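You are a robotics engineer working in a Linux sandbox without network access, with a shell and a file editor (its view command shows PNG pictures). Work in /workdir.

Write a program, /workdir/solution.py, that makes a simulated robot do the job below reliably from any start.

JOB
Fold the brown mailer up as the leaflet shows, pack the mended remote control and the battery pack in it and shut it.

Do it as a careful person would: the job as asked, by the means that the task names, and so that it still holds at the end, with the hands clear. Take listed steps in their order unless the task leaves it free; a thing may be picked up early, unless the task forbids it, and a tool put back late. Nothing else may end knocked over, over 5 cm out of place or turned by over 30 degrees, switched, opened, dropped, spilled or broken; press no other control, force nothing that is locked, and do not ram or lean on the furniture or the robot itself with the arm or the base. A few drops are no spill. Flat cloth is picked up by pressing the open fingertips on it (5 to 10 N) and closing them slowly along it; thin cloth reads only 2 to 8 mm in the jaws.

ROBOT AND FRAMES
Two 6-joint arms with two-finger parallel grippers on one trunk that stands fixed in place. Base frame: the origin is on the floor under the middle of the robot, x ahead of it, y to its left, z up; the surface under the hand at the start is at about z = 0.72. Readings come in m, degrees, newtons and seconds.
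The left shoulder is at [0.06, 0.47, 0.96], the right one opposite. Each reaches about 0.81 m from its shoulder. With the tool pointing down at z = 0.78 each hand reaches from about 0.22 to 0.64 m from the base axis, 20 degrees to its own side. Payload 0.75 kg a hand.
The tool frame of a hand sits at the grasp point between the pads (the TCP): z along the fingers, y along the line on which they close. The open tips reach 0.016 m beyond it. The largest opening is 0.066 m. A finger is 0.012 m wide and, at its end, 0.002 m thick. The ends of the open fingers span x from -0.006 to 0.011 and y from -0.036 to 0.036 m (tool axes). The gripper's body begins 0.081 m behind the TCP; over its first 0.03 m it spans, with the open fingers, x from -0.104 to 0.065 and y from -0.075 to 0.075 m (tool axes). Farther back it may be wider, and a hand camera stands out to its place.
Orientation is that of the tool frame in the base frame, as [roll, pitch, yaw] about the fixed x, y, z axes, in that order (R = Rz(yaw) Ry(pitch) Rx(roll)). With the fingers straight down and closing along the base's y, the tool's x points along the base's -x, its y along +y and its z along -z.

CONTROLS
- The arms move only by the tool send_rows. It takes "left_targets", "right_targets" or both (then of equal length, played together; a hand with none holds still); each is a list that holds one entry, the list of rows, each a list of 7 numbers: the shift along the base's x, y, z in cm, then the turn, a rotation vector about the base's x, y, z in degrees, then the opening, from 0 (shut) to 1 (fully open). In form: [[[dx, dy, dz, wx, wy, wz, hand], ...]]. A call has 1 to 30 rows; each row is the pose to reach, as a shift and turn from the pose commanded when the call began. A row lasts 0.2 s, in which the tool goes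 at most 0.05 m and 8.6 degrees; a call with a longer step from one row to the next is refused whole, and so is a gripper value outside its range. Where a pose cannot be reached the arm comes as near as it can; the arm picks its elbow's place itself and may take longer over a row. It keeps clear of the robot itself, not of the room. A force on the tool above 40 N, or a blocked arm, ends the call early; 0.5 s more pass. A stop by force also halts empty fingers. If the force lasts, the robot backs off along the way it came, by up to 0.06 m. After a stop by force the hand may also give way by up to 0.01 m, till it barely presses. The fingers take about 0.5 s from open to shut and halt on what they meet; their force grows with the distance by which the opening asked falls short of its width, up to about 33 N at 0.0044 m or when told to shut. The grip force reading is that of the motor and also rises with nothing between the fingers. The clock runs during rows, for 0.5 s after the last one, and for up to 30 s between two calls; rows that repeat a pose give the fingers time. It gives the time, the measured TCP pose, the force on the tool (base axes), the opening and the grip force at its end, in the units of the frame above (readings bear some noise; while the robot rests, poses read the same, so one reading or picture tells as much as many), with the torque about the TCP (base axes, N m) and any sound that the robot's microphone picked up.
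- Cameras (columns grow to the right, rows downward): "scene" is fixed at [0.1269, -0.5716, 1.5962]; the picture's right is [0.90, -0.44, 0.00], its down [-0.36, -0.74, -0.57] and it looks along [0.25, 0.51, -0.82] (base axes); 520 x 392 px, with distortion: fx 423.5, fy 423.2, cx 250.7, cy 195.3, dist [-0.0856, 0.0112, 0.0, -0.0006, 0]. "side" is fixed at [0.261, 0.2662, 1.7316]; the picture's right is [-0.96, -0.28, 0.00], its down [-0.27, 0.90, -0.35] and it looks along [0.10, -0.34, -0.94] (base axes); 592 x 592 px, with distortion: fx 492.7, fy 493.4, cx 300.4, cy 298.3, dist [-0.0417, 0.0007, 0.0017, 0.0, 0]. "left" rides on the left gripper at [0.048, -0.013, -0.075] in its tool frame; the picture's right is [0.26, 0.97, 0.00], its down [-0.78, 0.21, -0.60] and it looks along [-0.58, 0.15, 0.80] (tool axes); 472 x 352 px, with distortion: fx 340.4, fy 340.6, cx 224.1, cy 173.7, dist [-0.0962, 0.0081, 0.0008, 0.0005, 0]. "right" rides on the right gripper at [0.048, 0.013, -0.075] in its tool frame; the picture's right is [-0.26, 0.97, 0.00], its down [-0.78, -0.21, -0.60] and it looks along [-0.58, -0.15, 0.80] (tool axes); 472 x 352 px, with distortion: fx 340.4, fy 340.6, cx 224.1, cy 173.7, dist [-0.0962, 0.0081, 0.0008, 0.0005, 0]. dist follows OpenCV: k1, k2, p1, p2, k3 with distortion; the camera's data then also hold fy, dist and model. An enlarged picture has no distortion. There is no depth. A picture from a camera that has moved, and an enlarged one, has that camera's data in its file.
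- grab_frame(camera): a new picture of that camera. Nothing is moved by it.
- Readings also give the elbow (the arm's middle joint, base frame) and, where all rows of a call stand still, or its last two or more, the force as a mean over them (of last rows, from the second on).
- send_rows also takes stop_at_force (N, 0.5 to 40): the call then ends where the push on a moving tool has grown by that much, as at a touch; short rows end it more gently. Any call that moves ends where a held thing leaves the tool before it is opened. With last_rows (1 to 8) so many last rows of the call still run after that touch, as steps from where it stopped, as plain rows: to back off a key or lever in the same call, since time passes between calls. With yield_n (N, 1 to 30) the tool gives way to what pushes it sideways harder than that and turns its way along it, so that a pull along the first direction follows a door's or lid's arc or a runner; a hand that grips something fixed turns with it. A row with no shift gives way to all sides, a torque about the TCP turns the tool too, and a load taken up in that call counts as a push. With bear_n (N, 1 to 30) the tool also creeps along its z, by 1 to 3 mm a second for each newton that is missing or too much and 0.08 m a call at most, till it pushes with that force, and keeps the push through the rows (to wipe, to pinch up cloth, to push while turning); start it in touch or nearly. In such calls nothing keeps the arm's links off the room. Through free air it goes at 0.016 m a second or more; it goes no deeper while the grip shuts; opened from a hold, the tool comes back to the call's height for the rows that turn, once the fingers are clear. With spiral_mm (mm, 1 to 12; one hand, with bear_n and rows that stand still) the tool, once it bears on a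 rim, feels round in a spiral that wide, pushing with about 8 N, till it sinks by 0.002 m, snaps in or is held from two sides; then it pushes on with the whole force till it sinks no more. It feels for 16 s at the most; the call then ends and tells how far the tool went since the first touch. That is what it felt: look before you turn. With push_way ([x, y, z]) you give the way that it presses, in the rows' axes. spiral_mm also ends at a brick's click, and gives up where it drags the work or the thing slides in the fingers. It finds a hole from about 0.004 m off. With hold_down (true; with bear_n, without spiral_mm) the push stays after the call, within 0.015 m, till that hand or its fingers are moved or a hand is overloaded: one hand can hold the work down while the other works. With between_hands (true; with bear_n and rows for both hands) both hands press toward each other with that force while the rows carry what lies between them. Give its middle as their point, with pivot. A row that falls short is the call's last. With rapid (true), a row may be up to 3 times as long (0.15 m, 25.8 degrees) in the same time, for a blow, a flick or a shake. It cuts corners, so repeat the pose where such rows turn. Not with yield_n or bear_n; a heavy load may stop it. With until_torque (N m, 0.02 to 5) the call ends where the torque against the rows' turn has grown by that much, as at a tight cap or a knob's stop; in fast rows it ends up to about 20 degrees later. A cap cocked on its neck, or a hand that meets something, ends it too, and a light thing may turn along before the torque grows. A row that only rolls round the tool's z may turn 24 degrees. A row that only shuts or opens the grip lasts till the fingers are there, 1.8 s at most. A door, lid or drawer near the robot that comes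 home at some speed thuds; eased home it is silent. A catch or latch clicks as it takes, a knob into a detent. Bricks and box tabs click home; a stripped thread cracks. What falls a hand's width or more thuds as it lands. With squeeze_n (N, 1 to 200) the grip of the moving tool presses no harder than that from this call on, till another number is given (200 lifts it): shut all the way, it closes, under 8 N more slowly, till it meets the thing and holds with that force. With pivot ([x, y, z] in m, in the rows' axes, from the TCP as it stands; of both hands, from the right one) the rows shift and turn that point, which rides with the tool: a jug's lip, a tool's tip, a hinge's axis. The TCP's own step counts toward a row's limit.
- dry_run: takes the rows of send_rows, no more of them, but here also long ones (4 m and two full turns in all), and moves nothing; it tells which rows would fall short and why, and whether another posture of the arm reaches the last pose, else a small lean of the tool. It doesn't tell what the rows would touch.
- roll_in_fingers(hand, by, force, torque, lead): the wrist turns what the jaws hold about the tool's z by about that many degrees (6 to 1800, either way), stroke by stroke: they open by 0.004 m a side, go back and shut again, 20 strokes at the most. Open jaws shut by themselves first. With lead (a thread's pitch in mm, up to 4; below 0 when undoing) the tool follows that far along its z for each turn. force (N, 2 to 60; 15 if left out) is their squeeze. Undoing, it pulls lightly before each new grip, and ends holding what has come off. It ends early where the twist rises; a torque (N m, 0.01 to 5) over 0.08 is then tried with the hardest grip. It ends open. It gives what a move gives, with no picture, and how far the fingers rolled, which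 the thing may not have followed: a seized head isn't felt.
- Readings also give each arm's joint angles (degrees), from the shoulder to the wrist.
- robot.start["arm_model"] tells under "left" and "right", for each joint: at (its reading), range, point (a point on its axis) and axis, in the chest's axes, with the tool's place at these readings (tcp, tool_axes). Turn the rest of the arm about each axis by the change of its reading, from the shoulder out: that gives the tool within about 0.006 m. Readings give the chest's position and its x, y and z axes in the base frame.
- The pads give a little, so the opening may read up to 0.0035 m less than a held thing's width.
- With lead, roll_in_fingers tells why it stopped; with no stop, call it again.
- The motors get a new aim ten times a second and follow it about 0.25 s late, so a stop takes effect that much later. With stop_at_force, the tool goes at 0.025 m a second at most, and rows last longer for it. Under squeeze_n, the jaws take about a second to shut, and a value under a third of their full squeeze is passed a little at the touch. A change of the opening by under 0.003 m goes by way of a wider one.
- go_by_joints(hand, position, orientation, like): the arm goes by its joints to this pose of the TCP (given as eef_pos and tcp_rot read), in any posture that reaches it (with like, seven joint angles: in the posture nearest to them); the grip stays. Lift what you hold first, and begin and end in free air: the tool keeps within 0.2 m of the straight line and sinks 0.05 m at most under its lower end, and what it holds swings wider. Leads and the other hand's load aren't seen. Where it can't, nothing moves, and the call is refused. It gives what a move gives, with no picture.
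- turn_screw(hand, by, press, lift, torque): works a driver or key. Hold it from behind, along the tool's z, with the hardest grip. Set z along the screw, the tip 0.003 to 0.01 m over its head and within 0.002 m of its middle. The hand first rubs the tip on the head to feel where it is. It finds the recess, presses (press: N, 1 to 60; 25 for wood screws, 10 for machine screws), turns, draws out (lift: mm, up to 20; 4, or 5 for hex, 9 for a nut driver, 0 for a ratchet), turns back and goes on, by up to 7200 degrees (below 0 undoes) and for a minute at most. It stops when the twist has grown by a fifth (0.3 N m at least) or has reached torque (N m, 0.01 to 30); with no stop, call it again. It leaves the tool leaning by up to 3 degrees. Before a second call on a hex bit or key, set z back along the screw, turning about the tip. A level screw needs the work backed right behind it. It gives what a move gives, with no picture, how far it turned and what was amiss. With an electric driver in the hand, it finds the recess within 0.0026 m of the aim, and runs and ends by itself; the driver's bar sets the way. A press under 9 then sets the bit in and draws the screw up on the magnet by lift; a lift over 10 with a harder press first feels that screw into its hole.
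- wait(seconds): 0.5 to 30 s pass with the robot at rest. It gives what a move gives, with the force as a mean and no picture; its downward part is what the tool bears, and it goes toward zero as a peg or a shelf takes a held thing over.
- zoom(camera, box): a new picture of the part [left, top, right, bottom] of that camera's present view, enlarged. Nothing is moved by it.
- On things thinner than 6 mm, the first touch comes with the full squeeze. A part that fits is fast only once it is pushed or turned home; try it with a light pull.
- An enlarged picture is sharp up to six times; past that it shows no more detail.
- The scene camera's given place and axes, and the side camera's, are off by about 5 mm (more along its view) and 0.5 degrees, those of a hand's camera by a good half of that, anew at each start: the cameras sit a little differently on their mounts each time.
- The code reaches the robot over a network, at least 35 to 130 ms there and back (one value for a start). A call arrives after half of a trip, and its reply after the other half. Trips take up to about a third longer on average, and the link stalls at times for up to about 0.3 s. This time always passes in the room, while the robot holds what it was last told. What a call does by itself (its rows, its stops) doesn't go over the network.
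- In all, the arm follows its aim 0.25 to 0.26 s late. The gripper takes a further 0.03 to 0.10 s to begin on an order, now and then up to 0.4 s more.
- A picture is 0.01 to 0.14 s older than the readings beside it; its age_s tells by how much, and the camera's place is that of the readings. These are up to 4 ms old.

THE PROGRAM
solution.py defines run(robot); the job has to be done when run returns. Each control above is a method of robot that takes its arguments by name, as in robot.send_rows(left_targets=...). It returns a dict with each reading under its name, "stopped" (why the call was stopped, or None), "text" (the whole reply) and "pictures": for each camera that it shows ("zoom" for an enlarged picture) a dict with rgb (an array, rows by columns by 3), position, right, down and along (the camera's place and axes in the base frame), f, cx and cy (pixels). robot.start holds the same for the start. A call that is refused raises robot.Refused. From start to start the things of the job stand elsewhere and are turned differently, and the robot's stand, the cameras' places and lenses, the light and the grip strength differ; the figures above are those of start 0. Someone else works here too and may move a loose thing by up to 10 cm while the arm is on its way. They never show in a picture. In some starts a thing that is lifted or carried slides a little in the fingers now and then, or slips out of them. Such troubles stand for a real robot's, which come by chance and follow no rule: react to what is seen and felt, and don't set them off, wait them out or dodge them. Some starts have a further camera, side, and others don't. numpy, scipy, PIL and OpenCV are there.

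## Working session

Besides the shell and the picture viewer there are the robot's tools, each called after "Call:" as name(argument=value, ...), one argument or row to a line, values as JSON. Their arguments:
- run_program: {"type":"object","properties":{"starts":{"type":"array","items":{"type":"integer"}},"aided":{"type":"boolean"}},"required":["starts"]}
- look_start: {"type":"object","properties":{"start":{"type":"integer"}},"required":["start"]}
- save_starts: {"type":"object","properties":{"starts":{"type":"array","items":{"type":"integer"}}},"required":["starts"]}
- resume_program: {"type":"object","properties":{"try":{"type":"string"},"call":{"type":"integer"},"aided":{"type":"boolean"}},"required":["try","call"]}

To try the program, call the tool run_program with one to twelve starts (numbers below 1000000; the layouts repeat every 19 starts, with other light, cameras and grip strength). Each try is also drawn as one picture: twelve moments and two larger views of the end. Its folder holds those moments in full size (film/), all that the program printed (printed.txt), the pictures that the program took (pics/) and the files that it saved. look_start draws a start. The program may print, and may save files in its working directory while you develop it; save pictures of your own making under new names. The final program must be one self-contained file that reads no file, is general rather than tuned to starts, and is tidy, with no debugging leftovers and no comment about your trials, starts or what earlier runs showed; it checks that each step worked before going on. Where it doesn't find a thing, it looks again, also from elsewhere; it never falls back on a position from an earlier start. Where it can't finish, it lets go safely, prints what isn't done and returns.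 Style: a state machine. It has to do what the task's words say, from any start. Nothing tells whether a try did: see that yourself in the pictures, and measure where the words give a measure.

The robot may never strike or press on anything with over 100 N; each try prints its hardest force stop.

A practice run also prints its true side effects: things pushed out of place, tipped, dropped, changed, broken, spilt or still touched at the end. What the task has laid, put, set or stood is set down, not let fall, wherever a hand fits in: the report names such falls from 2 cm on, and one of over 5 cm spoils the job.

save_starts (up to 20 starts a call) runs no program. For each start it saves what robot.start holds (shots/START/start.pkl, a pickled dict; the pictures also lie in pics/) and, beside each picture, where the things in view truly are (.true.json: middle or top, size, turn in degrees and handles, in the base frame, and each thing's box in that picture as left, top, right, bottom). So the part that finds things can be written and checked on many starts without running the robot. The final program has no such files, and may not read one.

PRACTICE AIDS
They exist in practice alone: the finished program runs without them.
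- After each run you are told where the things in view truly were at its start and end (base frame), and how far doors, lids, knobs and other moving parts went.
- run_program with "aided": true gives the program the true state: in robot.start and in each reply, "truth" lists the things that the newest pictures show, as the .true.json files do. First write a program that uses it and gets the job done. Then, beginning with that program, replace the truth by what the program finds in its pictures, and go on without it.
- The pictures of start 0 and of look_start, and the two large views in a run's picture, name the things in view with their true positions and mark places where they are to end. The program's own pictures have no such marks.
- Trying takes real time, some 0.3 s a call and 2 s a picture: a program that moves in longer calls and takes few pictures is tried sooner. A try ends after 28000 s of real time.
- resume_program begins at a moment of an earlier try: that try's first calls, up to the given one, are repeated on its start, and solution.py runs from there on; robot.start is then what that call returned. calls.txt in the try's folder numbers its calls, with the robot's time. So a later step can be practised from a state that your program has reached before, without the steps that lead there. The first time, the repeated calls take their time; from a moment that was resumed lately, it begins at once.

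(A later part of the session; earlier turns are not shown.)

```bash
cd /workdir && cat src/d_see.py
```

```text
# ---------------------------------------------------------------- seeing
# Lengths are millimetres in the base frame here.

CALIBRATION_SPREAD = np.r_[0.03, 0.015, 0.015, 0.06, 0.03, 0.06, [0.003] * 3, [0.007] * 3, [0.003] * 3, [0.005] * 3]
FINGER = np.array([(x, y, z) for z, xs, ys in ((18, (-7, 12), (-1.5, 5)), (-45, (-30, 32), (3, 40)))
                   for x in xs for y in ys], float)

SWING = {"front": (0, 105), "back": (0, 105), "lid": (-15, 96), "flap": (-15, 115), "outer": (0, 96), "top": (0, 105),
         "inner": (-6, 120)}


def sample(image, points):
    points = points.astype(np.float32)
    return cv2.remap(image, points[..., 0], points[..., 1], cv2.INTER_LINEAR)


class View:
    """One picture: which pixels show card and which the bare table, and where its camera was."""

    def __init__(self, picture, arm=None):
        self.arm, self.slip = arm, np.zeros(6)
        self.focal = np.array([picture["f"], picture.get("fy", picture["f"])])
        self.centre = np.array([picture["cx"], picture["cy"]])
        self.eye = axes, place = camera_pose(picture)
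        if arm:
            self.eye, R = arm.eye, axes @ arm.eye[0].T
            self.q = arm.solve(place - R @ (arm.eye[1] + TIP), R, arm.q)
        self.locate()
        lens = np.array([[self.focal[0], 0, self.centre[0]], [0, self.focal[1], self.centre[1]], [0, 0, 1]])
        self.rgb = cv2.undistort(picture["rgb"], lens, np.array(picture.get("dist", [0] * 5), float))
        self.classify()

    def locate(self):
        axes, place = self.eye
        if self.arm:
            tip, R = self.arm.pose(self.q)
            axes, place = R @ axes @ spin(self.arm.mount[3:]), tip + R @ (place + self.arm.mount[:3])
        self.axes, self.place = spin(self.slip[3:]) @ axes, place * 1000 + self.slip[:3]

    def project(self, points):
        seen = (points - self.place) @ self.axes
        return self.centre + self.focal * seen[..., :2] / np.maximum(seen[..., 2:], 15)

    def rays(self, pixels):
        """Directions through pixels, of depth one."""
        flat = (np.asarray(pixels, float) - self.centre) / self.focal
        return np.concatenate([flat, np.ones_like(flat[..., :1])], -1) @ self.axes.T

    def classify(self):
        colour = cv2.GaussianBlur(self.rgb.astype(np.float32), (0, 0), 0.6) + 4
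        red, green, blue = np.moveaxis(np.log(colour), 2, 0)
        free = np.pad(np.ones(np.subtract(red.shape, 4), np.uint8), 2)
        if self.arm:
            for side in (1, -1):
                finger = (FINGER + Y * self.arm.opening * 500) * [1, side, 1] / 1000 - TIP - self.eye[1]
                seen = finger @ self.eye[0]
                corners = self.centre + self.focal * seen[:, :2] / np.maximum(seen[:, 2:], 0.005)
                cv2.fillConvexPoly(free, cv2.convexHull(corners.astype(np.int32)), 0)
        self.free, free = free.astype(np.float32), free > 0
        light, warmth = colour[..., 1], red - (green + blue) / 2
        bright = free & (light > 0.55 * np.percentile(light[free], 90))
        warmth -= np.percentile(warmth[bright], 10)
        bare = bright & (warmth < 0.12)
        light, yellowness = light / np.median(light[bare]), green - blue - np.median((green - blue)[bare])
        yellow = free & ((yellowness > 0.3 + 1.3 * (red - green)) | (yellowness > 0.22) & (light > 1.1))
        patch = cv2.connectedComponents((yellow | free & (light > 1.27)).astype(np.uint8))[1]
        glossy = (np.bincount(patch.ravel(), yellow.ravel()) > 0.05 * np.bincount(patch.ravel()))[patch]
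        dark = free & (warmth < 0.22) & (light < 0.6)
        self.card = (free & ~yellow & (warmth > 0.22) & (light > 0.08)).astype(np.float32)
        self.table = (free & (warmth < 0.22) & (light > (0.17 if self.arm else 0.36))).astype(np.float32)
        self.warmth = np.clip(warmth, 0, 0.42)
        self.slope = np.dstack([cv2.Sobel(green, -1, 1, 0), cv2.Sobel(green, -1, 0, 1)]) / 8
        self.votes = {"card": self.card - self.table}
        self.tones = {"yellow": 2 * red - blue, "dark": -red}
        for name, mask in (("yellow", glossy), ("dark", dark)):
            closed = cv2.morphologyEx(mask.astype(np.float32), cv2.MORPH_CLOSE, np.ones((9, 9)))
            self.votes[name] = (2 * closed - 1) * self.free

    def poll(self, votes, solids):
        """Sum of the votes that these convex solids cover."""
        mask = np.zeros(votes.shape, np.uint8)
        for corners in solids:
            cv2.fillConvexPoly(mask, cv2.convexHull((self.project(corners) * 16).astype(np.int32)), 1, cv2.LINE_8, 4)
        return cv2.mean(votes, mask)[0] * cv2.countNonZero(mask)

    def depth(self, frames, pixels):
        """Depth of the mailer along the rays through these pixels; infinite where they miss it."""
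        turns, shifts = frames
        start = np.einsum("ki,kij->kj", self.place - shifts, turns)[:, None]
        rays = self.rays(pixels) @ turns
        nearest = np.full(len(pixels), np.inf)
        for face in (0, CARD):
            depth = (face - start[..., 2]) / (rays[..., 2] + 1e-12)
            spot = np.clip((start + rays * depth[..., None])[..., :2] * 2 + 600.5, 0, 1199).astype(int)
            hit = (BLANK[spot[..., 1], spot[..., 0]] == np.arange(len(NAMES))[:, None]) & (depth > 0)
            nearest = np.minimum(nearest, np.where(hit, depth, np.inf).min(0))
        return nearest

    def contours(self, frames, chosen=slice(None)):
        """The rim points in sight: places, panels, pixels, normals, and whether the table lies behind them."""
        panel, cut = RIM_PANEL[chosen], RIM_CUT[chosen]
        turns = frames[0][panel]
        middle = np.einsum("nij,nj->ni", turns, RIM[chosen]) + frames[1][panel]
        outward, up = np.einsum("nij,nj->ni", turns, RIM_NORMAL[chosen]), turns[:, :, 2]
        sight = self.place - middle
        facing, cut_shows = (up * sight).sum(1), (outward * sight).sum(1) > 0
        edge = middle + up * (np.sign(facing) * np.where(cut_shows, -CARD / 2, CARD / 2))[:, None]
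        pixels = self.project(edge)
        along = self.project(edge + np.cross(up, outward)) - pixels
        length = np.linalg.norm(along, axis=1) + 1e-9
        normals = along[:, ::-1] * [1, -1] / length[:, None]
        normals *= np.sign(((self.project(edge + outward) - pixels) * normals).sum(1))[:, None]
        depth = -sight @ self.axes[:, 2]
        shown = (depth > 30) & (sample(self.free, pixels[None])[0] > 0.9)
        shown &= (self.depth(frames, pixels) > depth - 7) & (length * depth > 0.3 * self.focal[0])
        behind = self.depth(frames, pixels + 2.5 * normals)
        clear = np.isinf(behind)
        shown &= clear | (cut & (behind > depth + 12))
        edge = np.where((cut_shows & ~clear)[:, None], middle, edge)[shown]
        return edge, panel[shown], self.project(edge), normals[shown], clear[shown]

    def strength(self, pixels, normals, clear, offsets):
        """How much like the mailer's rim the picture looks at these offsets from the points."""
        line = pixels[:, None] + normals[:, None] * offsets[None, :, None]
        step = normals[:, None]
        inside = sample(self.card, line - 2.5 * step)
        against_table = (sample(self.warmth, line - step) - sample(self.warmth, line + step)) / 0.25
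        against_card = sum(weight * np.abs((sample(self.slope, line + shift * step) * step).sum(2))
                           for shift, weight in ((-1.2, 0.3), (0, 0.4), (1.2, 0.3))) / 0.08
        return inside * np.where(clear[:, None], against_table * sample(self.table, line + 2.5 * step),
                                 against_card * sample(self.card, line + 3 * step))

    def matches(self, frames, reach):
        """Rim points with the pixels where they are seen, their normals and their weights."""
        points, panel, pixels, normals, clear = self.contours(frames)
        if not len(points):
            return points, panel, pixels, normals, np.zeros(0)
        offsets = np.arange(-reach - 1, reach + 1.1, 0.5)
        strength = self.strength(pixels, normals, clear, offsets)
        best = (strength * np.exp(-0.5 * (offsets / reach) ** 2)).argmax(1).clip(1, len(offsets) - 2)
        before, peak, after = (strength[np.arange(len(best)), best + k] for k in (-1, 0, 1))
        found = offsets[best] + 0.25 * np.clip((before - after) / np.minimum(before - 2 * peak + after, -1e-6), -1, 1)
        weights = (peak > 0.45) * np.where(clear, 1.0, 0.3)
        return points, panel, pixels + normals * found[:, None], normals, weights

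    def calibration_slopes(self):
        """How the camera shifts and turns with each figure of its arm's calibration."""
        axes, place, columns = self.axes, self.place, []
        for figures in (self.arm.offsets, self.arm.stand, self.arm.mount):
            for k in range(6):
                figures[k] += 1e-5
                self.locate()
                columns.append(np.r_[self.place - place, log_turn(self.axes @ axes.T)] / 1e-5)
                figures[k] -= 1e-5
        self.locate()
        return np.array(columns).T


def fit(mailer, views, spread, slip, reaches, arms=()):
    """Bring the model's rims onto those in the pictures.

    spread tells how far the mailer's state may be off, slip how far each camera may be (mm, radians).
    The given arms are calibrated on the way. Returns the uncertainty left in the state.
    """
    start, count = mailer.state.copy(), len(mailer.state)
    first_view = count + 18 * len(arms)
    prior = np.r_[spread, np.tile(CALIBRATION_SPREAD, len(arms)), np.tile(np.repeat(slip, 3), len(views))] ** -2.0
    for reach in reaches:
        found = [view.matches(mailer.frames(), reach) for view in views]
        frames, scale = mailer.frames(), max(0.8, reach / 3)
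        away = np.concatenate([mailer.state - start, *[np.r_[a.offsets, a.stand, a.mount] for a in arms],
                               *[view.slip for view in views]])
        axes = np.einsum("kij,kj->ki", frames[0], CREASE)
        hinges = np.einsum("kij,kj->ki", frames[0], HINGE) + frames[1]
        rows, errors, weights = [], [], []
        for number, (view, (points, panel, targets, normals, weight)) in enumerate(zip(views, found)):
            pixels = view.project(points)
            pull = np.stack([((view.project(points + 0.1 * axis) - pixels) * normals).sum(1) / 0.1
                             for axis in (X, Y, Z)], 1)
            camera = -np.hstack([pull, np.cross(points - view.place, pull)])
            slopes = np.zeros((len(points), len(prior)))
            slopes[:, :2] = pull[:, :2]
            swing = np.cross(axes, points[:, None] - hinges)
            slopes[:, 2:count] = np.radians((swing * pull[:, None]).sum(2)) * CARRIED[panel]
            slopes[:, first_view + 6 * number:][:, :6] = camera
            if view.arm in arms:
                slopes[:, count + 18 * arms.index(view.arm):][:, :18] = camera @ view.calibration_slopes()
            rows.append(slopes)
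            errors.append(((targets - pixels) * normals).sum(1))
            weights.append(weight)
        slopes, errors, weights = np.vstack(rows), np.concatenate(errors), np.concatenate(weights)
        change = np.zeros(len(prior))
        for softness in (2.0, 1.3, 1.0):
            left = (errors - slopes @ change) / (scale * softness)
            trust = weights / (1 + left ** 2) ** 2 / (1.5 * scale) ** 2
            normal = slopes.T @ (slopes * trust[:, None]) + np.diag(prior)
            change = np.linalg.solve(normal, slopes.T @ (trust * errors) - prior * away)
        mailer.state += change[:count]
        for arm, figures in zip(arms, change[count:first_view].reshape(-1, 3, 6)):
            arm.offsets, arm.stand, arm.mount = np.array([arm.offsets, arm.stand, arm.mount]) + figures
        for view, figures in zip(views, change[first_view:].reshape(-1, 6)):
            view.slip += figures
            view.locate()
    return np.sqrt(np.diag(np.linalg.inv(normal)))[:count]


def climb(thing, views, figures, steps):
    """Shift the given figures of the state, in ever finer steps, for as long as the model covers the thing better."""
    best = thing.cover(views)
    for step in steps:
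        better = True
        while better:
            better = False
            for k in figures:
                for change in (step, -step) if k < 2 else (step / 2, -step / 2):
                    thing.state[k] += change
                    score = thing.cover(views)
                    if score > best + 1:
                        best, better = score, True
                        break
                    thing.state[k] -= change
    return best


def search(thing, views, places, yaws):
    """Find a thing near the best of these places and turns."""
    tried = []
    for place in places:
        for yaw in yaws:
            thing.state[:3] = *place, yaw
            tried.append((thing.cover(views), *place, yaw))
    results = []
    for _, *thing.state[:3] in sorted(tried, reverse=True)[:8]:
        results.append((climb(thing, views, (0, 1, 2), (16, 8, 4, 2, 1)), *thing.state[:3]))
    thing.state[:3] = max(results)[1:]


def grid(xs, ys):
    return [(x, y) for x in xs for y in ys]


def rim_marks(mailer, views):
    """For each rim point in sight, how well an edge shows there, from 0 to 1."""
    frames, marks = mailer.frames(), [np.zeros(0)]
    for view in views:
        _, _, pixels, normals, clear = view.contours(frames)
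        if len(pixels):
            marks.append(view.strength(pixels, normals, clear, np.arange(-1.5, 1.6, 0.75)).max(1).clip(0, 1))
    return np.concatenate(marks)


def likeness(mailer, views):
    return mailer.cover(views) + 12 * (rim_marks(mailer, views) - 0.5).sum()


def tucked_in(mailer, crease):
    """The angle of a crease that lies hidden in a locked side wall or under the shut lid, else None."""
    name, side = (crease, 0) if isinstance(crease, str) else crease
    if name in ("top", "inner", "front ear", "back ear") and mailer["outer", side] > 80:
        return {"top": 81, "inner": 98}.get(name, 90)
    if name in ("wing", "flap") and mailer["lid"] > 72:
        return 90


def scan(mailer, views, crease):
    """Try a crease at all angles and keep the one that looks best; tell whether that changed it much."""
    start, scores = mailer[crease], []
    if tucked_in(mailer, crease):
        mailer[crease] = tucked_in(mailer, crease)
        return False
    low, high = SWING.get(crease if isinstance(crease, str) else crease[0], (-45, 125))
    for angle in [start, *np.arange(low, high, 3.0)]:
        mailer[crease] = angle
        scores.append((likeness(mailer, views) - 0.3 * abs(angle - start), angle))
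    mailer[crease] = max(scores)[1]
    return abs(mailer[crease] - start) > 4


def measure(mailer, views, creases, earlier):
    """Update the mailer's state from pictures, and tell whether the model then agrees with them.

    The named creases may stand at any angle. The search begins at the expected angles, at the earlier ones,
    and at those of a side wall that has sprung out.
    """
    results, starts = [], [mailer.state.copy(), np.r_[mailer.state[:3], earlier[3:]]][:1 + bool(creases)]
    for side in (1, -1):
        if ("outer", side) in creases:
            starts.append(mailer.state.copy())
            starts[-1][[figure((name, side)) for name in SIDE_CREASES]] = 52
    for mailer.state in starts:
        for _ in range(3):
            spread = np.r_[10, 10, 3, [0.1 if tucked_in(mailer, name) else 8 if name in creases else 2
                                       for name in NAMES[1:]]]
            climb(mailer, views, (0, 1, 2), (8, 4, 2))
            fit(mailer, views, spread, (0.6, 0.0015), (6, 4, 2))
            if not any([scan(mailer, views, crease) for crease in creases]):
                break
        fit(mailer, views, spread, (0.6, 0.0015), (3, 2, 2))
        results.append((likeness(mailer, views), mailer.state.tolist()))
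    mailer.state = np.array(max(results)[1])
    marks = rim_marks(mailer, views)
    mailer.q = len(marks), np.mean(marks > 0.45)
    return len(marks) > 50 * len(views) and np.mean(marks > 0.45) > 0.66


def spot(item, views):
    """Find an item in pictures, lying flat or on its edge; tell how clearly it is there, up to 1."""
    plan = np.dstack(np.meshgrid(np.arange(170, 680, 3.0), np.arange(-640, 250, 3.0)))
    around, found = np.dstack(np.meshgrid(*[np.arange(-81, 82, 3.0)] * 2)), []
    for item.size in item.postures:
        tops = np.dstack([plan, np.full(plan.shape[:2], TABLE * 1000 + item.size[2])])
        votes = sum(sample(view.votes[item.colour], view.project(tops)) for view in views)
        best = []
        for yaw in range(0, 180, 10):
            outside = (np.abs(around @ turn(Z, yaw)[:2, :2]) - np.divide(item.size[:2], 2)).max(2)
            scores = cv2.filter2D(votes, -1, 2.0 * (outside < 0) - (outside < 12))
            best.append((scores.max(), *plan.reshape(-1, 2)[scores.argmax()], yaw))
        for _, *item.state[:] in sorted(best, reverse=True)[:3]:
            climb(item, views, (0, 1, 2), (8, 4, 2, 1))
            found.append((item.showing(views) - 0.1 * item.postures.index(item.size), item.cover(views),
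                          item.size, [*item.state]))
    item.size, item.state[:] = max(found)[2:]
    return item.showing(views)
```

```bash
cd /workdir && cat src/e_hands.py
```

```text
# ---------------------------------------------------------------- what the hands do

BENCH = Place(350, 0, -90)
LOOKOUTS = {"left": (vec(240, -20, 290), stance(0, 88, 0)), "right": (vec(230, -80, 290), stance(-18, 86, 0))}
LOW_LOOKOUTS = {"left": (vec(240, 0, 110), stance(0, 66, 0)), "right": (vec(220, -60, 110), stance(-20, 66, 0))}
SURVEY = [((210, -90, 140), (50, 100, 90)), ((250, 90, 150), (-10, 20, -135)), ((140, -110, 220), (50, 20, 135)),
          ((230, -100, 220), (-20, 30, 90)), ((210, 20, 130), (30, 30, 45)), ((160, 80, 120), (-10, 110, -90)),
          ((130, -100, 220), (-40, 60, -90))]
VANTAGES = [(460, -340, 180), (430, -470, 160), (450, -210, 180), (560, -420, 165), (560, -270, 180), (470, -50, 185)]


class Hands:
    """The moves that fold the mailer. Each leaves the hands free and notes the angles that it should have made."""

    def __init__(self, robot):
        self.robot, self.body = robot, Body(robot)
        self.left, self.right = self.arms = self.body.left, self.body.right
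        self.play, self.go = self.body.play, self.body.go
        self.mailer = Mailer(*BENCH.state)
        self.last_seen, self.views = self.mailer.state.copy(), []

    def way(self, arm):
        return Stroke(arm, self.mailer)

    def other(self, arm):
        return self.left if arm is self.right else self.right

    def handier(self, point, axes):
        """The arm that takes this pose more easily."""
        return max(self.arms, key=lambda arm: arm.room(*self.way(arm).world(point, axes)))

    def picture(self, arm=None):
        """A new picture from a hand's camera, or from the scene camera."""
        camera = arm.name if arm else "scene"
        return View(self.robot.grab_frame(camera=camera)["pictures"][camera], arm)

    def stand_back(self, *arms, lookouts=LOOKOUTS):
        self.play(*[Stroke(arm, BENCH).fly(*lookouts[arm.name], 1).stay(2) for arm in arms])
        for arm in arms:
            self.body.regain(arm)

    def look(self, *creases, arm=None, lookouts=LOOKOUTS):
        """See where the mailer is and how it is folded; the named creases may have changed much."""
        arms = [arm] if arm else self.arms
        self.stand_back(*arms, lookouts=lookouts)
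        views = [self.picture(arm) for arm in arms]
        if not measure(self.mailer, views, creases, self.last_seen):
            views.append(self.picture())
            search(self.mailer, views, grid(range(250, 501, 40), range(-160, 161, 40)), range(-150, -20, 20))
            if not measure(self.mailer, views, NAMES[1:], self.last_seen):
                raise Trouble("the mailer is not seen clearly")
        self.last_seen, self.views = self.mailer.state.copy(), views[:2]

    def survey(self):
        """Find the flat blank, and calibrate both arms by pictures of it from many sides."""
        self.stand_back(*self.arms)
        scene = self.picture()
        search(self.mailer, [scene], grid(range(240, 441, 50), range(-150, 301, 50)), range(-180, 180, 20))
        views = [self.picture(arm) for arm in self.arms]
        for point, angles in SURVEY:
            self.play(*[Stroke(arm, BENCH).fly(vec(*point), stance(*angles)).stay(2) for arm in self.arms])
            views += [self.picture(arm) for arm in self.arms]
        spread = np.r_[15, 15, 2, [0.01] * (len(NAMES) - 1)]
        fit(self.mailer, views, spread, (0.3, 0.001), (45, 35, 25, 15, 8, 4, 2, 2), self.arms)
        return views

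    def hold(self, arm, point, axes, press, grip=0, meanwhile=()):
        """Press the mailer down with the fingertips."""
        point = point + heel(axes) + CARD * Z
        self.go(self.way(arm).fly(point + 80 * Z, axes, grip).move(point + 8 * Z), *meanwhile, within=0.003)
        self.play(self.way(arm).move(point, step=4).move(push=-press * Z))

    def hold_side(self, arm, meanwhile=()):
        self.hold(arm, vec(154, 0, 0), stance(0, 46, 0), 18, 1, meanwhile)

    def lifting(self, arm):
        return self.way(arm).ease().shift(0, 0, 6).shift(20, 0, 80)

    def clamp(self, arm, x, press):
        """Hold the tray by its front wall."""
        point = on_wall(-1, self.mailer["front"] + 2, x, 46, 0)
        self.go(self.way(arm).fly(point + vec(45, 0, 70), stance(0, 58, 0), 0.45).move(point))
        self.play(self.way(arm).move(grip=0).stay(2).move(push=-press * Z), squeeze_n=200)

    def unclamp(self, arm):
        self.play(self.way(arm).ease().shift(0, 0, 1, grip=0.5).stay(2).shift(25, 0, 60).shift(70, 0, 20))

    def slide(self, goal):
        """Drag the mailer to a place and turn, with a fingertip on each side wall."""
        way = goal - self.mailer.state[:3]
        sledge = Place(*self.mailer.state[:3] + Z * way[2] / 2)
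        point, axes = vec(128, 10, 4.5), stance(4, 60, 0)
        self.go(*[Stroke(arm, sledge).fly(point + 50 * Z, axes, 0).move(point + 8 * Z) for arm in self.arms],
                within=0.002)
        strokes = [Stroke(arm, sledge).move(point, step=4).move(push=-7 * Z).stay(2) for arm in self.arms]
        count = int(max(np.linalg.norm(way[:2]) / 10, abs(way[2]) / 3)) + 1
        for _ in range(count):
            sledge.state += way / count
            for stroke in strokes:
                stroke.move(point, axes, push=2.8 * unit(point - stroke.point) - 7 * Z)
            in_step(*strokes)
        self.play(*[stroke.stay(2).ease().shift(0, 0, 5).shift(40, 0, 60) for stroke in strokes])
        self.mailer.state[:3] = goal

    def tow(self, goal):
        """Draw the tray to a place and turn by its front wall."""
        point, axes = on_wall(-1, 88, 20, 46, 0), stance(0, 58, 0)
        arm = self.handier(point, axes)
        self.clamp(arm, 20, 1)
        stroke, way = self.way(arm), goal - self.mailer.state[:3]
        point, count = stroke.point, int(max(np.linalg.norm(way[:2]) / 10, abs(way[2]) / 3)) + 1
        for _ in range(count):
            self.mailer.state[:3] += way / count
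            stroke.move(point, axes)
        self.play(stroke.stay(2))
        self.body.settle(arm, within=0.002)
        self.unclamp(arm)

    def nip(self, arm, pinch, tilt, press=24, meanwhile=()):
        """Set a pinch on the card and close it; tell the width that it holds."""
        point, axes = pinch.pose(tilt, 0, 66)
        self.go(self.way(arm).fly(point + 40 * Z, axes, 1).move(point + 7 * Z), *meanwhile, within=0.0007)
        self.play(self.way(arm).move(point, step=4).move(push=-press * Z))
        self.play(self.way(arm).move(*pinch.pose(tilt, 0, 62), 60 / 66).stay()
                  .move(*pinch.pose(tilt, 0, 60), 45 / 66).stay(2), squeeze_n=14)
        return arm.opening * 1000

    def unnip(self, arm, pinch, tilt, angle, width):
        point, axes = pinch.pose(tilt, angle, width)
        across = axes[:, 1] * np.sign(axes[:, 1] @ pinch.across)
        stroke = self.way(arm).move(point - across * (33 - arm.opening * 500), axes, 1, -4 * Z).stay().ease()
        stroke.shift(*(10 * Z - 3 * pinch.across)).shift(*(50 * Z - 10 * pinch.across - 10 * X * pinch.askew))
        self.play(stroke, squeeze_n=200)

    def pinch_up(self, arm, pinch, tilt, top, squeezes):
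        """Break a crease of the flat card, so that a finger fits under the panel beyond it."""
        width = self.nip(arm, pinch, tilt)
        if width < 54:
            return self.unnip(arm, pinch, tilt, 0, width)
        for angles, squeeze in zip(((1.5, 3.5, 6, 9, 14, 20, 26), np.linspace(32, top, 4)), squeezes):
            stroke = self.way(arm)
            for angle in angles:
                stroke.move(*pinch.pose(tilt, angle, width), degrees=8)
            self.play(stroke, squeeze_n=squeeze)
        self.unnip(arm, pinch, tilt, top, width)

    def raise_back(self, tilt):
        """The left hand lifts the back a little; the right slips astride the flap and swings lid and back wall up."""
        left, right = self.arms
        point, axes, grip = lid_fork(5.5)
        ready = self.way(right).fly(point + vec(45, 0, 50), axes, grip).move(point + 34 * X)
        width = self.nip(left, BACK_PINCH, tilt, 22, [ready])
        lift = self.way(left)
        for angle in (2, 5, 8, 11):
            lift.move(*BACK_PINCH.pose(tilt, angle, width))
        under = self.way(right).stay(5).move(point, step=17)
        self.play(lift, under.move(*lid_fork(9), degrees=10).move(*lid_fork(13), degrees=10), squeeze_n=13)
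        self.unnip(left, BACK_PINCH, tilt, 11, width)
        self.hold(left, vec(-25, -20, -3), stance(10, 48, -90), 17)
        stroke = self.way(right)
        for angle in range(16, 107, 6):
            stroke.move(*lid_fork(angle), 1.5 * bending(angle, -10, 95) * wall_normal(1, angle), degrees=12)
        for angle in (94, 82, 72, 62, 54, 46):
            stroke.move(*lid_fork(angle), 1.2 * bending(angle, 46, 106) * wall_normal(1, angle), degrees=15)
        self.play(stroke.shift(50, 0, 0, grip=0.6).shift(40, -10, 10))
        self.play(self.lifting(left).shift(130, 0, 20))
        self.mailer["back"], self.mailer["lid"] = 37, 3

    def fold_front(self):
        """Fold the front wall far over and keep it there a while, so that it springs back to upright."""
        left, right = self.arms
        start = max(10, self.mailer["front"])

        def bend(stroke, angles, rest, full):
            for angle in angles:
                s, c = sincos(angle)
                stroke.move(*front_fork(angle), 5.5 * bending(angle, rest, full) * wall_normal(-1, angle)
                            + 3 * max(0, c) * vec(0, c, -s))
            return stroke

        point, axes, grip = front_fork(start)
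        point = np.maximum(point - 6 * Y, vec(-np.inf, -np.inf, 8))
        holder = stance(15, 58, 30)
        self.hold(left, vec(22, 0 if start < 40 else 28, 0), holder, 16, 0,
                  [self.way(right).fly(point + vec(60, 0, 60), axes, grip)])
        self.go(self.way(right).move(point), within=0.0015)
        stroke = self.way(right).move(*front_fork(start), 3 * Y)
        if start < 40:
            bend(stroke, np.linspace(start + 5, 100, 12), start, 45)
            self.play(bend(stroke, (85, 70, 55), 48, 100).move(front_fork(48)[0] - 4 * Y, push=0 * Z))
            aside = vec(18, 28, 5.5)
            self.play(self.way(left).ease().shift(0, 0, 8).move(aside + 8 * Z).stay()
                      .move(aside, step=4).move(push=-15 * Z))
            stroke, start = self.way(right), 48
        self.play(bend(stroke, np.linspace(start, 150, 13), start, 100).move(push=vec(0, 2.9, -9.6)).stay(2))
        self.body.wait(9)
        stroke = bend(self.way(right), np.linspace(144, 90, 6), 88, 150)
        self.play(stroke.shift(0, -10, 0, push=0 * Z).shift(20, 0, 50).shift(80, 0, 30))
        self.play(self.lifting(left).move(vec(156, 0, 120)))
        self.mailer["front"] = 86

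    def fold_back(self):
        """Swing the lid far over and keep it there a while, so that the back wall springs back to upright."""
        left, right = self.arms
        start = self.mailer["back"] + 0.6 * self.mailer["lid"]
        point, axes, _ = lid_fork(start)
        point = point - 4 * wall_normal(1, start)
        self.hold_side(left, [self.way(right).fly(vec(220, 100, 190), axes, 0.6)])
        self.go(self.way(right).move(point + 45 * X), within=0.0015)
        swing = self.way(right).move(point, step=15)
        for angle in np.linspace(start + 8, 155, 15):
            swing.move(*lid_fork(angle), 1.7 * bending(angle, start, 110) * wall_normal(1, angle), degrees=15)
        self.play(swing)
        self.body.wait(14)
        swing = self.way(right)
        for angle in np.linspace(146, 90, 8):
            swing.move(*lid_fork(angle), 1.3 * bending(angle, 88, 150) * wall_normal(1, angle), degrees=15)
        self.play(swing.shift(50, 0, 0, grip=0.8).shift(70, 0, 0))
        self.play(self.lifting(left))
        self.mailer["back"], self.mailer["lid"] = 86, 6

    def overbend(self, arm, touch, push, start, top):
        """Push a flap far round with shut fingers, keep it there, and let it come back to a right angle."""
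        stroke = self.way(arm)
        for angle in np.linspace(start, top, int((top - start) / 8) + 2):
            stroke.move(*touch(angle), push(angle, start), degrees=15)
        self.play(stroke)
        self.body.wait(7)
        stroke = self.way(arm)
        for angle in np.linspace(top - 12, 76, 6):
            stroke.move(*touch(angle), push(angle, 86), degrees=15)
        self.play(stroke.shift(35, 0, 15))

    def fold_ear(self, arm, end):
        ear = ("back ear" if end > 0 else "front ear", -arm.side)
        start = np.clip(self.mailer[ear] - 6, -20, 68)
        point, axes, _ = ear_touch(end, start - 10)
        self.go(self.way(arm).fly(point + vec(50, 5 * end, 45), axes, 0).move(point + vec(25, 0, 4)).move(point),
                within=0.002)
        self.overbend(arm, partial(ear_touch, end), partial(ear_push, end), start, 142)
        self.mailer[ear] = 86

    def right_front(self, arm):
        """Push the front wall just past upright, so that it rests nearer to it."""
        def astride(angle, width):
            s, c = sincos(angle)
            return on_wall(-1, angle, 25, 49, 1.5) + Y * (width / 2 - max(0, 12 * c / s)), stance(0, 58, 0), width / 66

        start = min(self.mailer["front"], 84)
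        point, axes, grip = astride(start - 8, 44)
        self.go(self.way(arm).fly(point + vec(30, 0, 70), axes, grip).move(point), within=0.002)
        stroke = self.way(arm)
        for angle in np.linspace(start, 95, 6):
            stroke.move(*astride(angle, 30), 2 * Y)
        self.play(stroke.stay(12).move(*astride(75, 36), 0 * Z).shift(25, 0, 60).move(vec(170, -10, 110)))
        self.mailer["front"] = 85

    def right_back(self, arm):
        """Push the back wall just past upright."""
        start = min(self.mailer["back"], 84)
        point, behind = on_wall(1, start - 6, 78, 42, 8), vec(200, 110, 75)
        self.go(self.way(arm).fly(behind, stance(26, 30, -80), 0).move(point + vec(50, 22, 15)).move(point),
                within=0.002)
        stroke = self.way(arm)
        for angle in np.linspace(start, 96, 4):
            stroke.move(on_wall(1, angle, 78, 42, 6), push=-2 * Y)
        self.play(stroke.stay(12).move(point, push=0 * Z).move(point + vec(50, 22, 15)).move(behind))
        self.mailer["back"] = 85

    def raise_side(self, arm):
        """Push a side wall up and over from beneath its rim."""
        x, z = SIDE_RAISE[0][:2]
        self.go(self.way(arm).fly(vec(x + 24, -6, z + 50), stance(-9, 52, 0), 0).move(vec(x + 14, -6, z + 1)))
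        stroke = self.way(arm)
        for x, z, push_x, push_z in SIDE_RAISE:
            stroke.move(vec(x, -6, z), push=vec(push_x, 0, push_z), step=10)
        self.play(stroke)
        self.body.wait(4)
        self.play(self.way(arm).move(vec(72, -6, 88), push=0 * Z).move(vec(110, -6, 96)).move(vec(175, -6, 100)))
        self.mailer["outer", -arm.side] = self.mailer["top", -arm.side] = 50

    def roll_side(self, arm):
        """Roll the inner wall over the ears and down between the jaws, and press its tabs home."""
        sprung = sum(self.mailer[crease, -arm.side] for crease in SIDE_CREASES) > 130
        table = SIDE_REROLL if sprung else SIDE_ROLL
        point, axes, *_ = side_roll(table, 0)
        self.go(self.way(arm).fly(point + 40 * X, axes, 1))
        for first in (0, 0.5):
            stroke = self.way(arm)
            for share in np.linspace(first, first + 0.5, 21):
                stroke.move(*side_roll(table, share), step=14)
            self.play(stroke)
        self.play(self.way(arm).shift(0, 0, -0.5, grip=0).stay(3))
        self.play(self.way(arm).shift(0, 0, -1, push=-9 * Z).stay(4), squeeze_n=7)
        self.play(self.way(arm).shift(-4, 0, 2, grip=0.33, push=0 * Z).stay().shift(-4, 0, 55, grip=0.5).shift(50, 0, 30),
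                  squeeze_n=200)
        for crease, angle in zip(SIDE_CREASES, (90, 81, 98)):
            self.mailer[crease, -arm.side] = angle

    def press_side(self, arm):
        """Press on the top of a side wall whose tabs have not gone home."""
        self.hold(arm, vec(89, 0, 62), stance(0, 66, 0), 18, 0.6)
        self.body.wait(1)
        self.play(self.lifting(arm))

    def inside(self, item):
        return (np.abs(self.mailer.within(item.solid() / 1000))[:, :2] < (95, 64)).all()

    def find(self, item):
        """Look for an item from above, from one place after another."""
        for place in VANTAGES:
            self.play(Stroke(self.right, Place(*place)).fly(vec(20, 0, 285), stance(0, 60, 180), 1).stay(2))
            if spot(item, [self.picture(self.right)]) > (0.6 if self.inside(item) else 0.85):
                return
        raise Trouble("the %s is not seen" % item.name)

    def face(self, packing):
        """Of an item's two ends, count that one as its head from which the hand reaches it well."""
        item, choices = packing.item, []
        usual = near_turn(item.state[2], packing.yaw)
        for item.state[2], enough in ((usual, 8), (usual + 180, 4)):
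            rooms = [self.right.room(*Stroke(self.right, item).world(point, packing.axes))
                     for point in (packing.point, packing.lookout)]
            choices.append((min(enough, *rooms), item.state[2]))
        item.state[2] = max(choices)[1]

    def pick(self, packing):
        """Look at an item closely and take it; tell whether it is in the hand."""
        arm, item, point = self.right, packing.item, packing.point
        for _ in range(3):
            self.face(packing)
            expected = item.state.copy()
            self.play(Stroke(arm, item).fly(packing.lookout, packing.axes, 1).stay(2))
            if spot(item, [self.picture(arm)]) < 0.85:
                return False
            item.state[2] = near_turn(item.state[2], expected[2])
            if np.abs(item.state - expected).max() < 15:
                break
        self.go(Stroke(arm, item).move(point + (item.size[2] + 10) * Z, packing.axes))
        views, expected = [self.picture(arm)], item.state.copy()
        climb(item, views, (0, 1, 2), (4, 2))
        still_there = item.showing(views, 0.3) > 0.7 and np.abs(item.state - expected).max() < 9
        item.state = expected
        if still_there:
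            self.play(Stroke(arm, item).move(point, step=5).stay(), stop_at_force=12)
            self.play(Stroke(arm, item).move(grip=0).stay(2), squeeze_n=20)
            if abs(arm.opening * 1000 + 1 - item.size[packing.across]) < 4:
                return True
        self.play(Stroke(arm, item).shift(0, 0, 1, grip=1).stay(2).shift(0, 0, 100), squeeze_n=200)
        return False

    def put(self, packing):
        """Carry what the right hand holds into the tray, low all the way, and set it down."""
        arm, width = self.right, self.right.opening * 1000
        point, axes, above = packing.point + packing.goal + 3.5 * Z, packing.axes, packing.above
        self.body.carrying = True
        beside = self.way(arm).shift(0, 0, 30, step=12).fly(vec(245, -30, 40), axes).move(vec(190, -30, 88))
        self.go(beside.move(point + above + vec(0, -8, 10)).move(point + above))
        if abs(arm.opening * 1000 - width) > 4:
            raise Slip("the %s has left the hand" % packing.item.name)
        self.play(self.way(arm).move(point + 0.15 * above, step=10).move(point, step=3).move(push=-2 * Z))
        self.body.carrying = False
        self.play(self.way(arm).shift(0, 0, 0.5, grip=min(1, (width + 7) / 66), push=0 * Z).stay(2)
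                  .move(point + above, step=12).shift(0, -15, 30).move(vec(170, -40, 150)), squeeze_n=200)
        packing.item.state[:] = *(self.mailer.origin * 1000 + self.mailer.axes @ packing.goal)[:2], self.mailer.state[2]

    def fold_flap(self, arm):
        """Take the tuck flap between the fingers and roll it over."""
        back, start = self.mailer["back"] + 0.65 * self.mailer["lid"], self.mailer["flap"]
        point, axes, grip = flap_fork(back, start, 0, 44)
        self.go(self.way(arm).fly(point + 90 * X, axes, grip).move(point))
        stroke = self.way(arm).move(*flap_fork(back, start, 8, 10)).move(*flap_fork(back, start, 24, 10), degrees=8)
        for angle in np.linspace(start + 8, 114, 14):
            stroke.move(*flap_fork(back, angle, 26, 10), degrees=9)
        self.play(stroke.stay(8))
        stroke = self.way(arm)
        for angle, lead, width in ((112, 22, 16), (100, 14, 22), (85, 7, 26), (70, 0, 30), (58, 0, 34)):
            stroke.move(*flap_fork(back, angle, lead, width), degrees=12)
        self.play(stroke.shift(70, 0, 0).shift(50, -10, 0))
        self.mailer["flap"] = 58

    def fold_wing(self, arm):
        wing = ("wing", -arm.side)
        start = np.clip(self.mailer[wing] - 5, -40, 66)
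        touch = partial(wing_touch, self.mailer["back"], self.mailer["lid"])
        point, axes, _ = touch(start - 12)
        self.go(self.way(arm).fly(point + vec(65, 12, 10), axes, 0).move(point), within=0.002)
        self.overbend(arm, touch, wing_push, start, 146)
        self.play(self.way(arm).move(vec(210, 0, 160)))
        self.mailer[wing] = 86

    def shut_lid(self):
        """Bring the lid down with one finger while the other curls the flap in behind the front wall."""
        arm = self.handier(*lid_span(88, 70, 110)[:2])
        back, start, flap = (self.mailer[crease] for crease in ("back", "lid", "flap"))
        point, axes, _ = lid_span(back, start, flap)
        point = point - 12 * wall_normal(1, back + start + flap / 2)
        self.go(self.way(arm).fly(point + vec(130, 12, 10), axes, 1).move(point), within=0.0015)
        stroke, curled = self.way(arm), max(36, start + 3)
        for share in np.linspace(0, 1, 16):
            lid, curl = start + (curled - start) * share, np.interp(share, [0.2, 1], [flap, 116])
            stroke.move(*lid_span(np.interp(share, [0, 0.3], [back, 88]), lid, curl), lid_push(lid), degrees=8)
        self.play(stroke)
        stroke = self.way(arm)
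        for lid in np.linspace(curled, 70, 11):
            stroke.move(*lid_span(88, lid, np.interp(lid, [58, 70], [116, 110])), lid_push(lid), degrees=8)
        self.play(stroke)
        stroke = self.way(arm).move(*lid_span(88, 72, 0, 212))
        for lid in np.linspace(75, 91, 4):
            stroke.move(*lid_span(89, lid, 0, 205), -np.interp(lid, [72, 90], [4, 9]) * Z)
        self.play(stroke.stay(2).move(push=-12 * Z).stay(2))
        self.body.wait(8)
        self.play(self.way(arm).ease().shift(10, -8, 25).shift(80, 0, 60))
        for crease in ("back", "lid", "flap", ("wing", 1), ("wing", -1)):
            self.mailer[crease] = 90

    def let_go(self):
        """Loosen both hands and draw them back the way the fingers point."""
        for arm in self.arms:
            way = Way(arm).to(push=np.zeros(3)).by(0.001 * Z, grip=min(1, arm.opening / FULL_OPENING + 0.25)).stay(2)
            if way.tip[2] < TABLE + 0.27:
                way.by(-0.06 * way.R[:, 2]).by(vec(0, 0.04 * arm.side, 0.04))
            self.play(way, squeeze_n=200)
```

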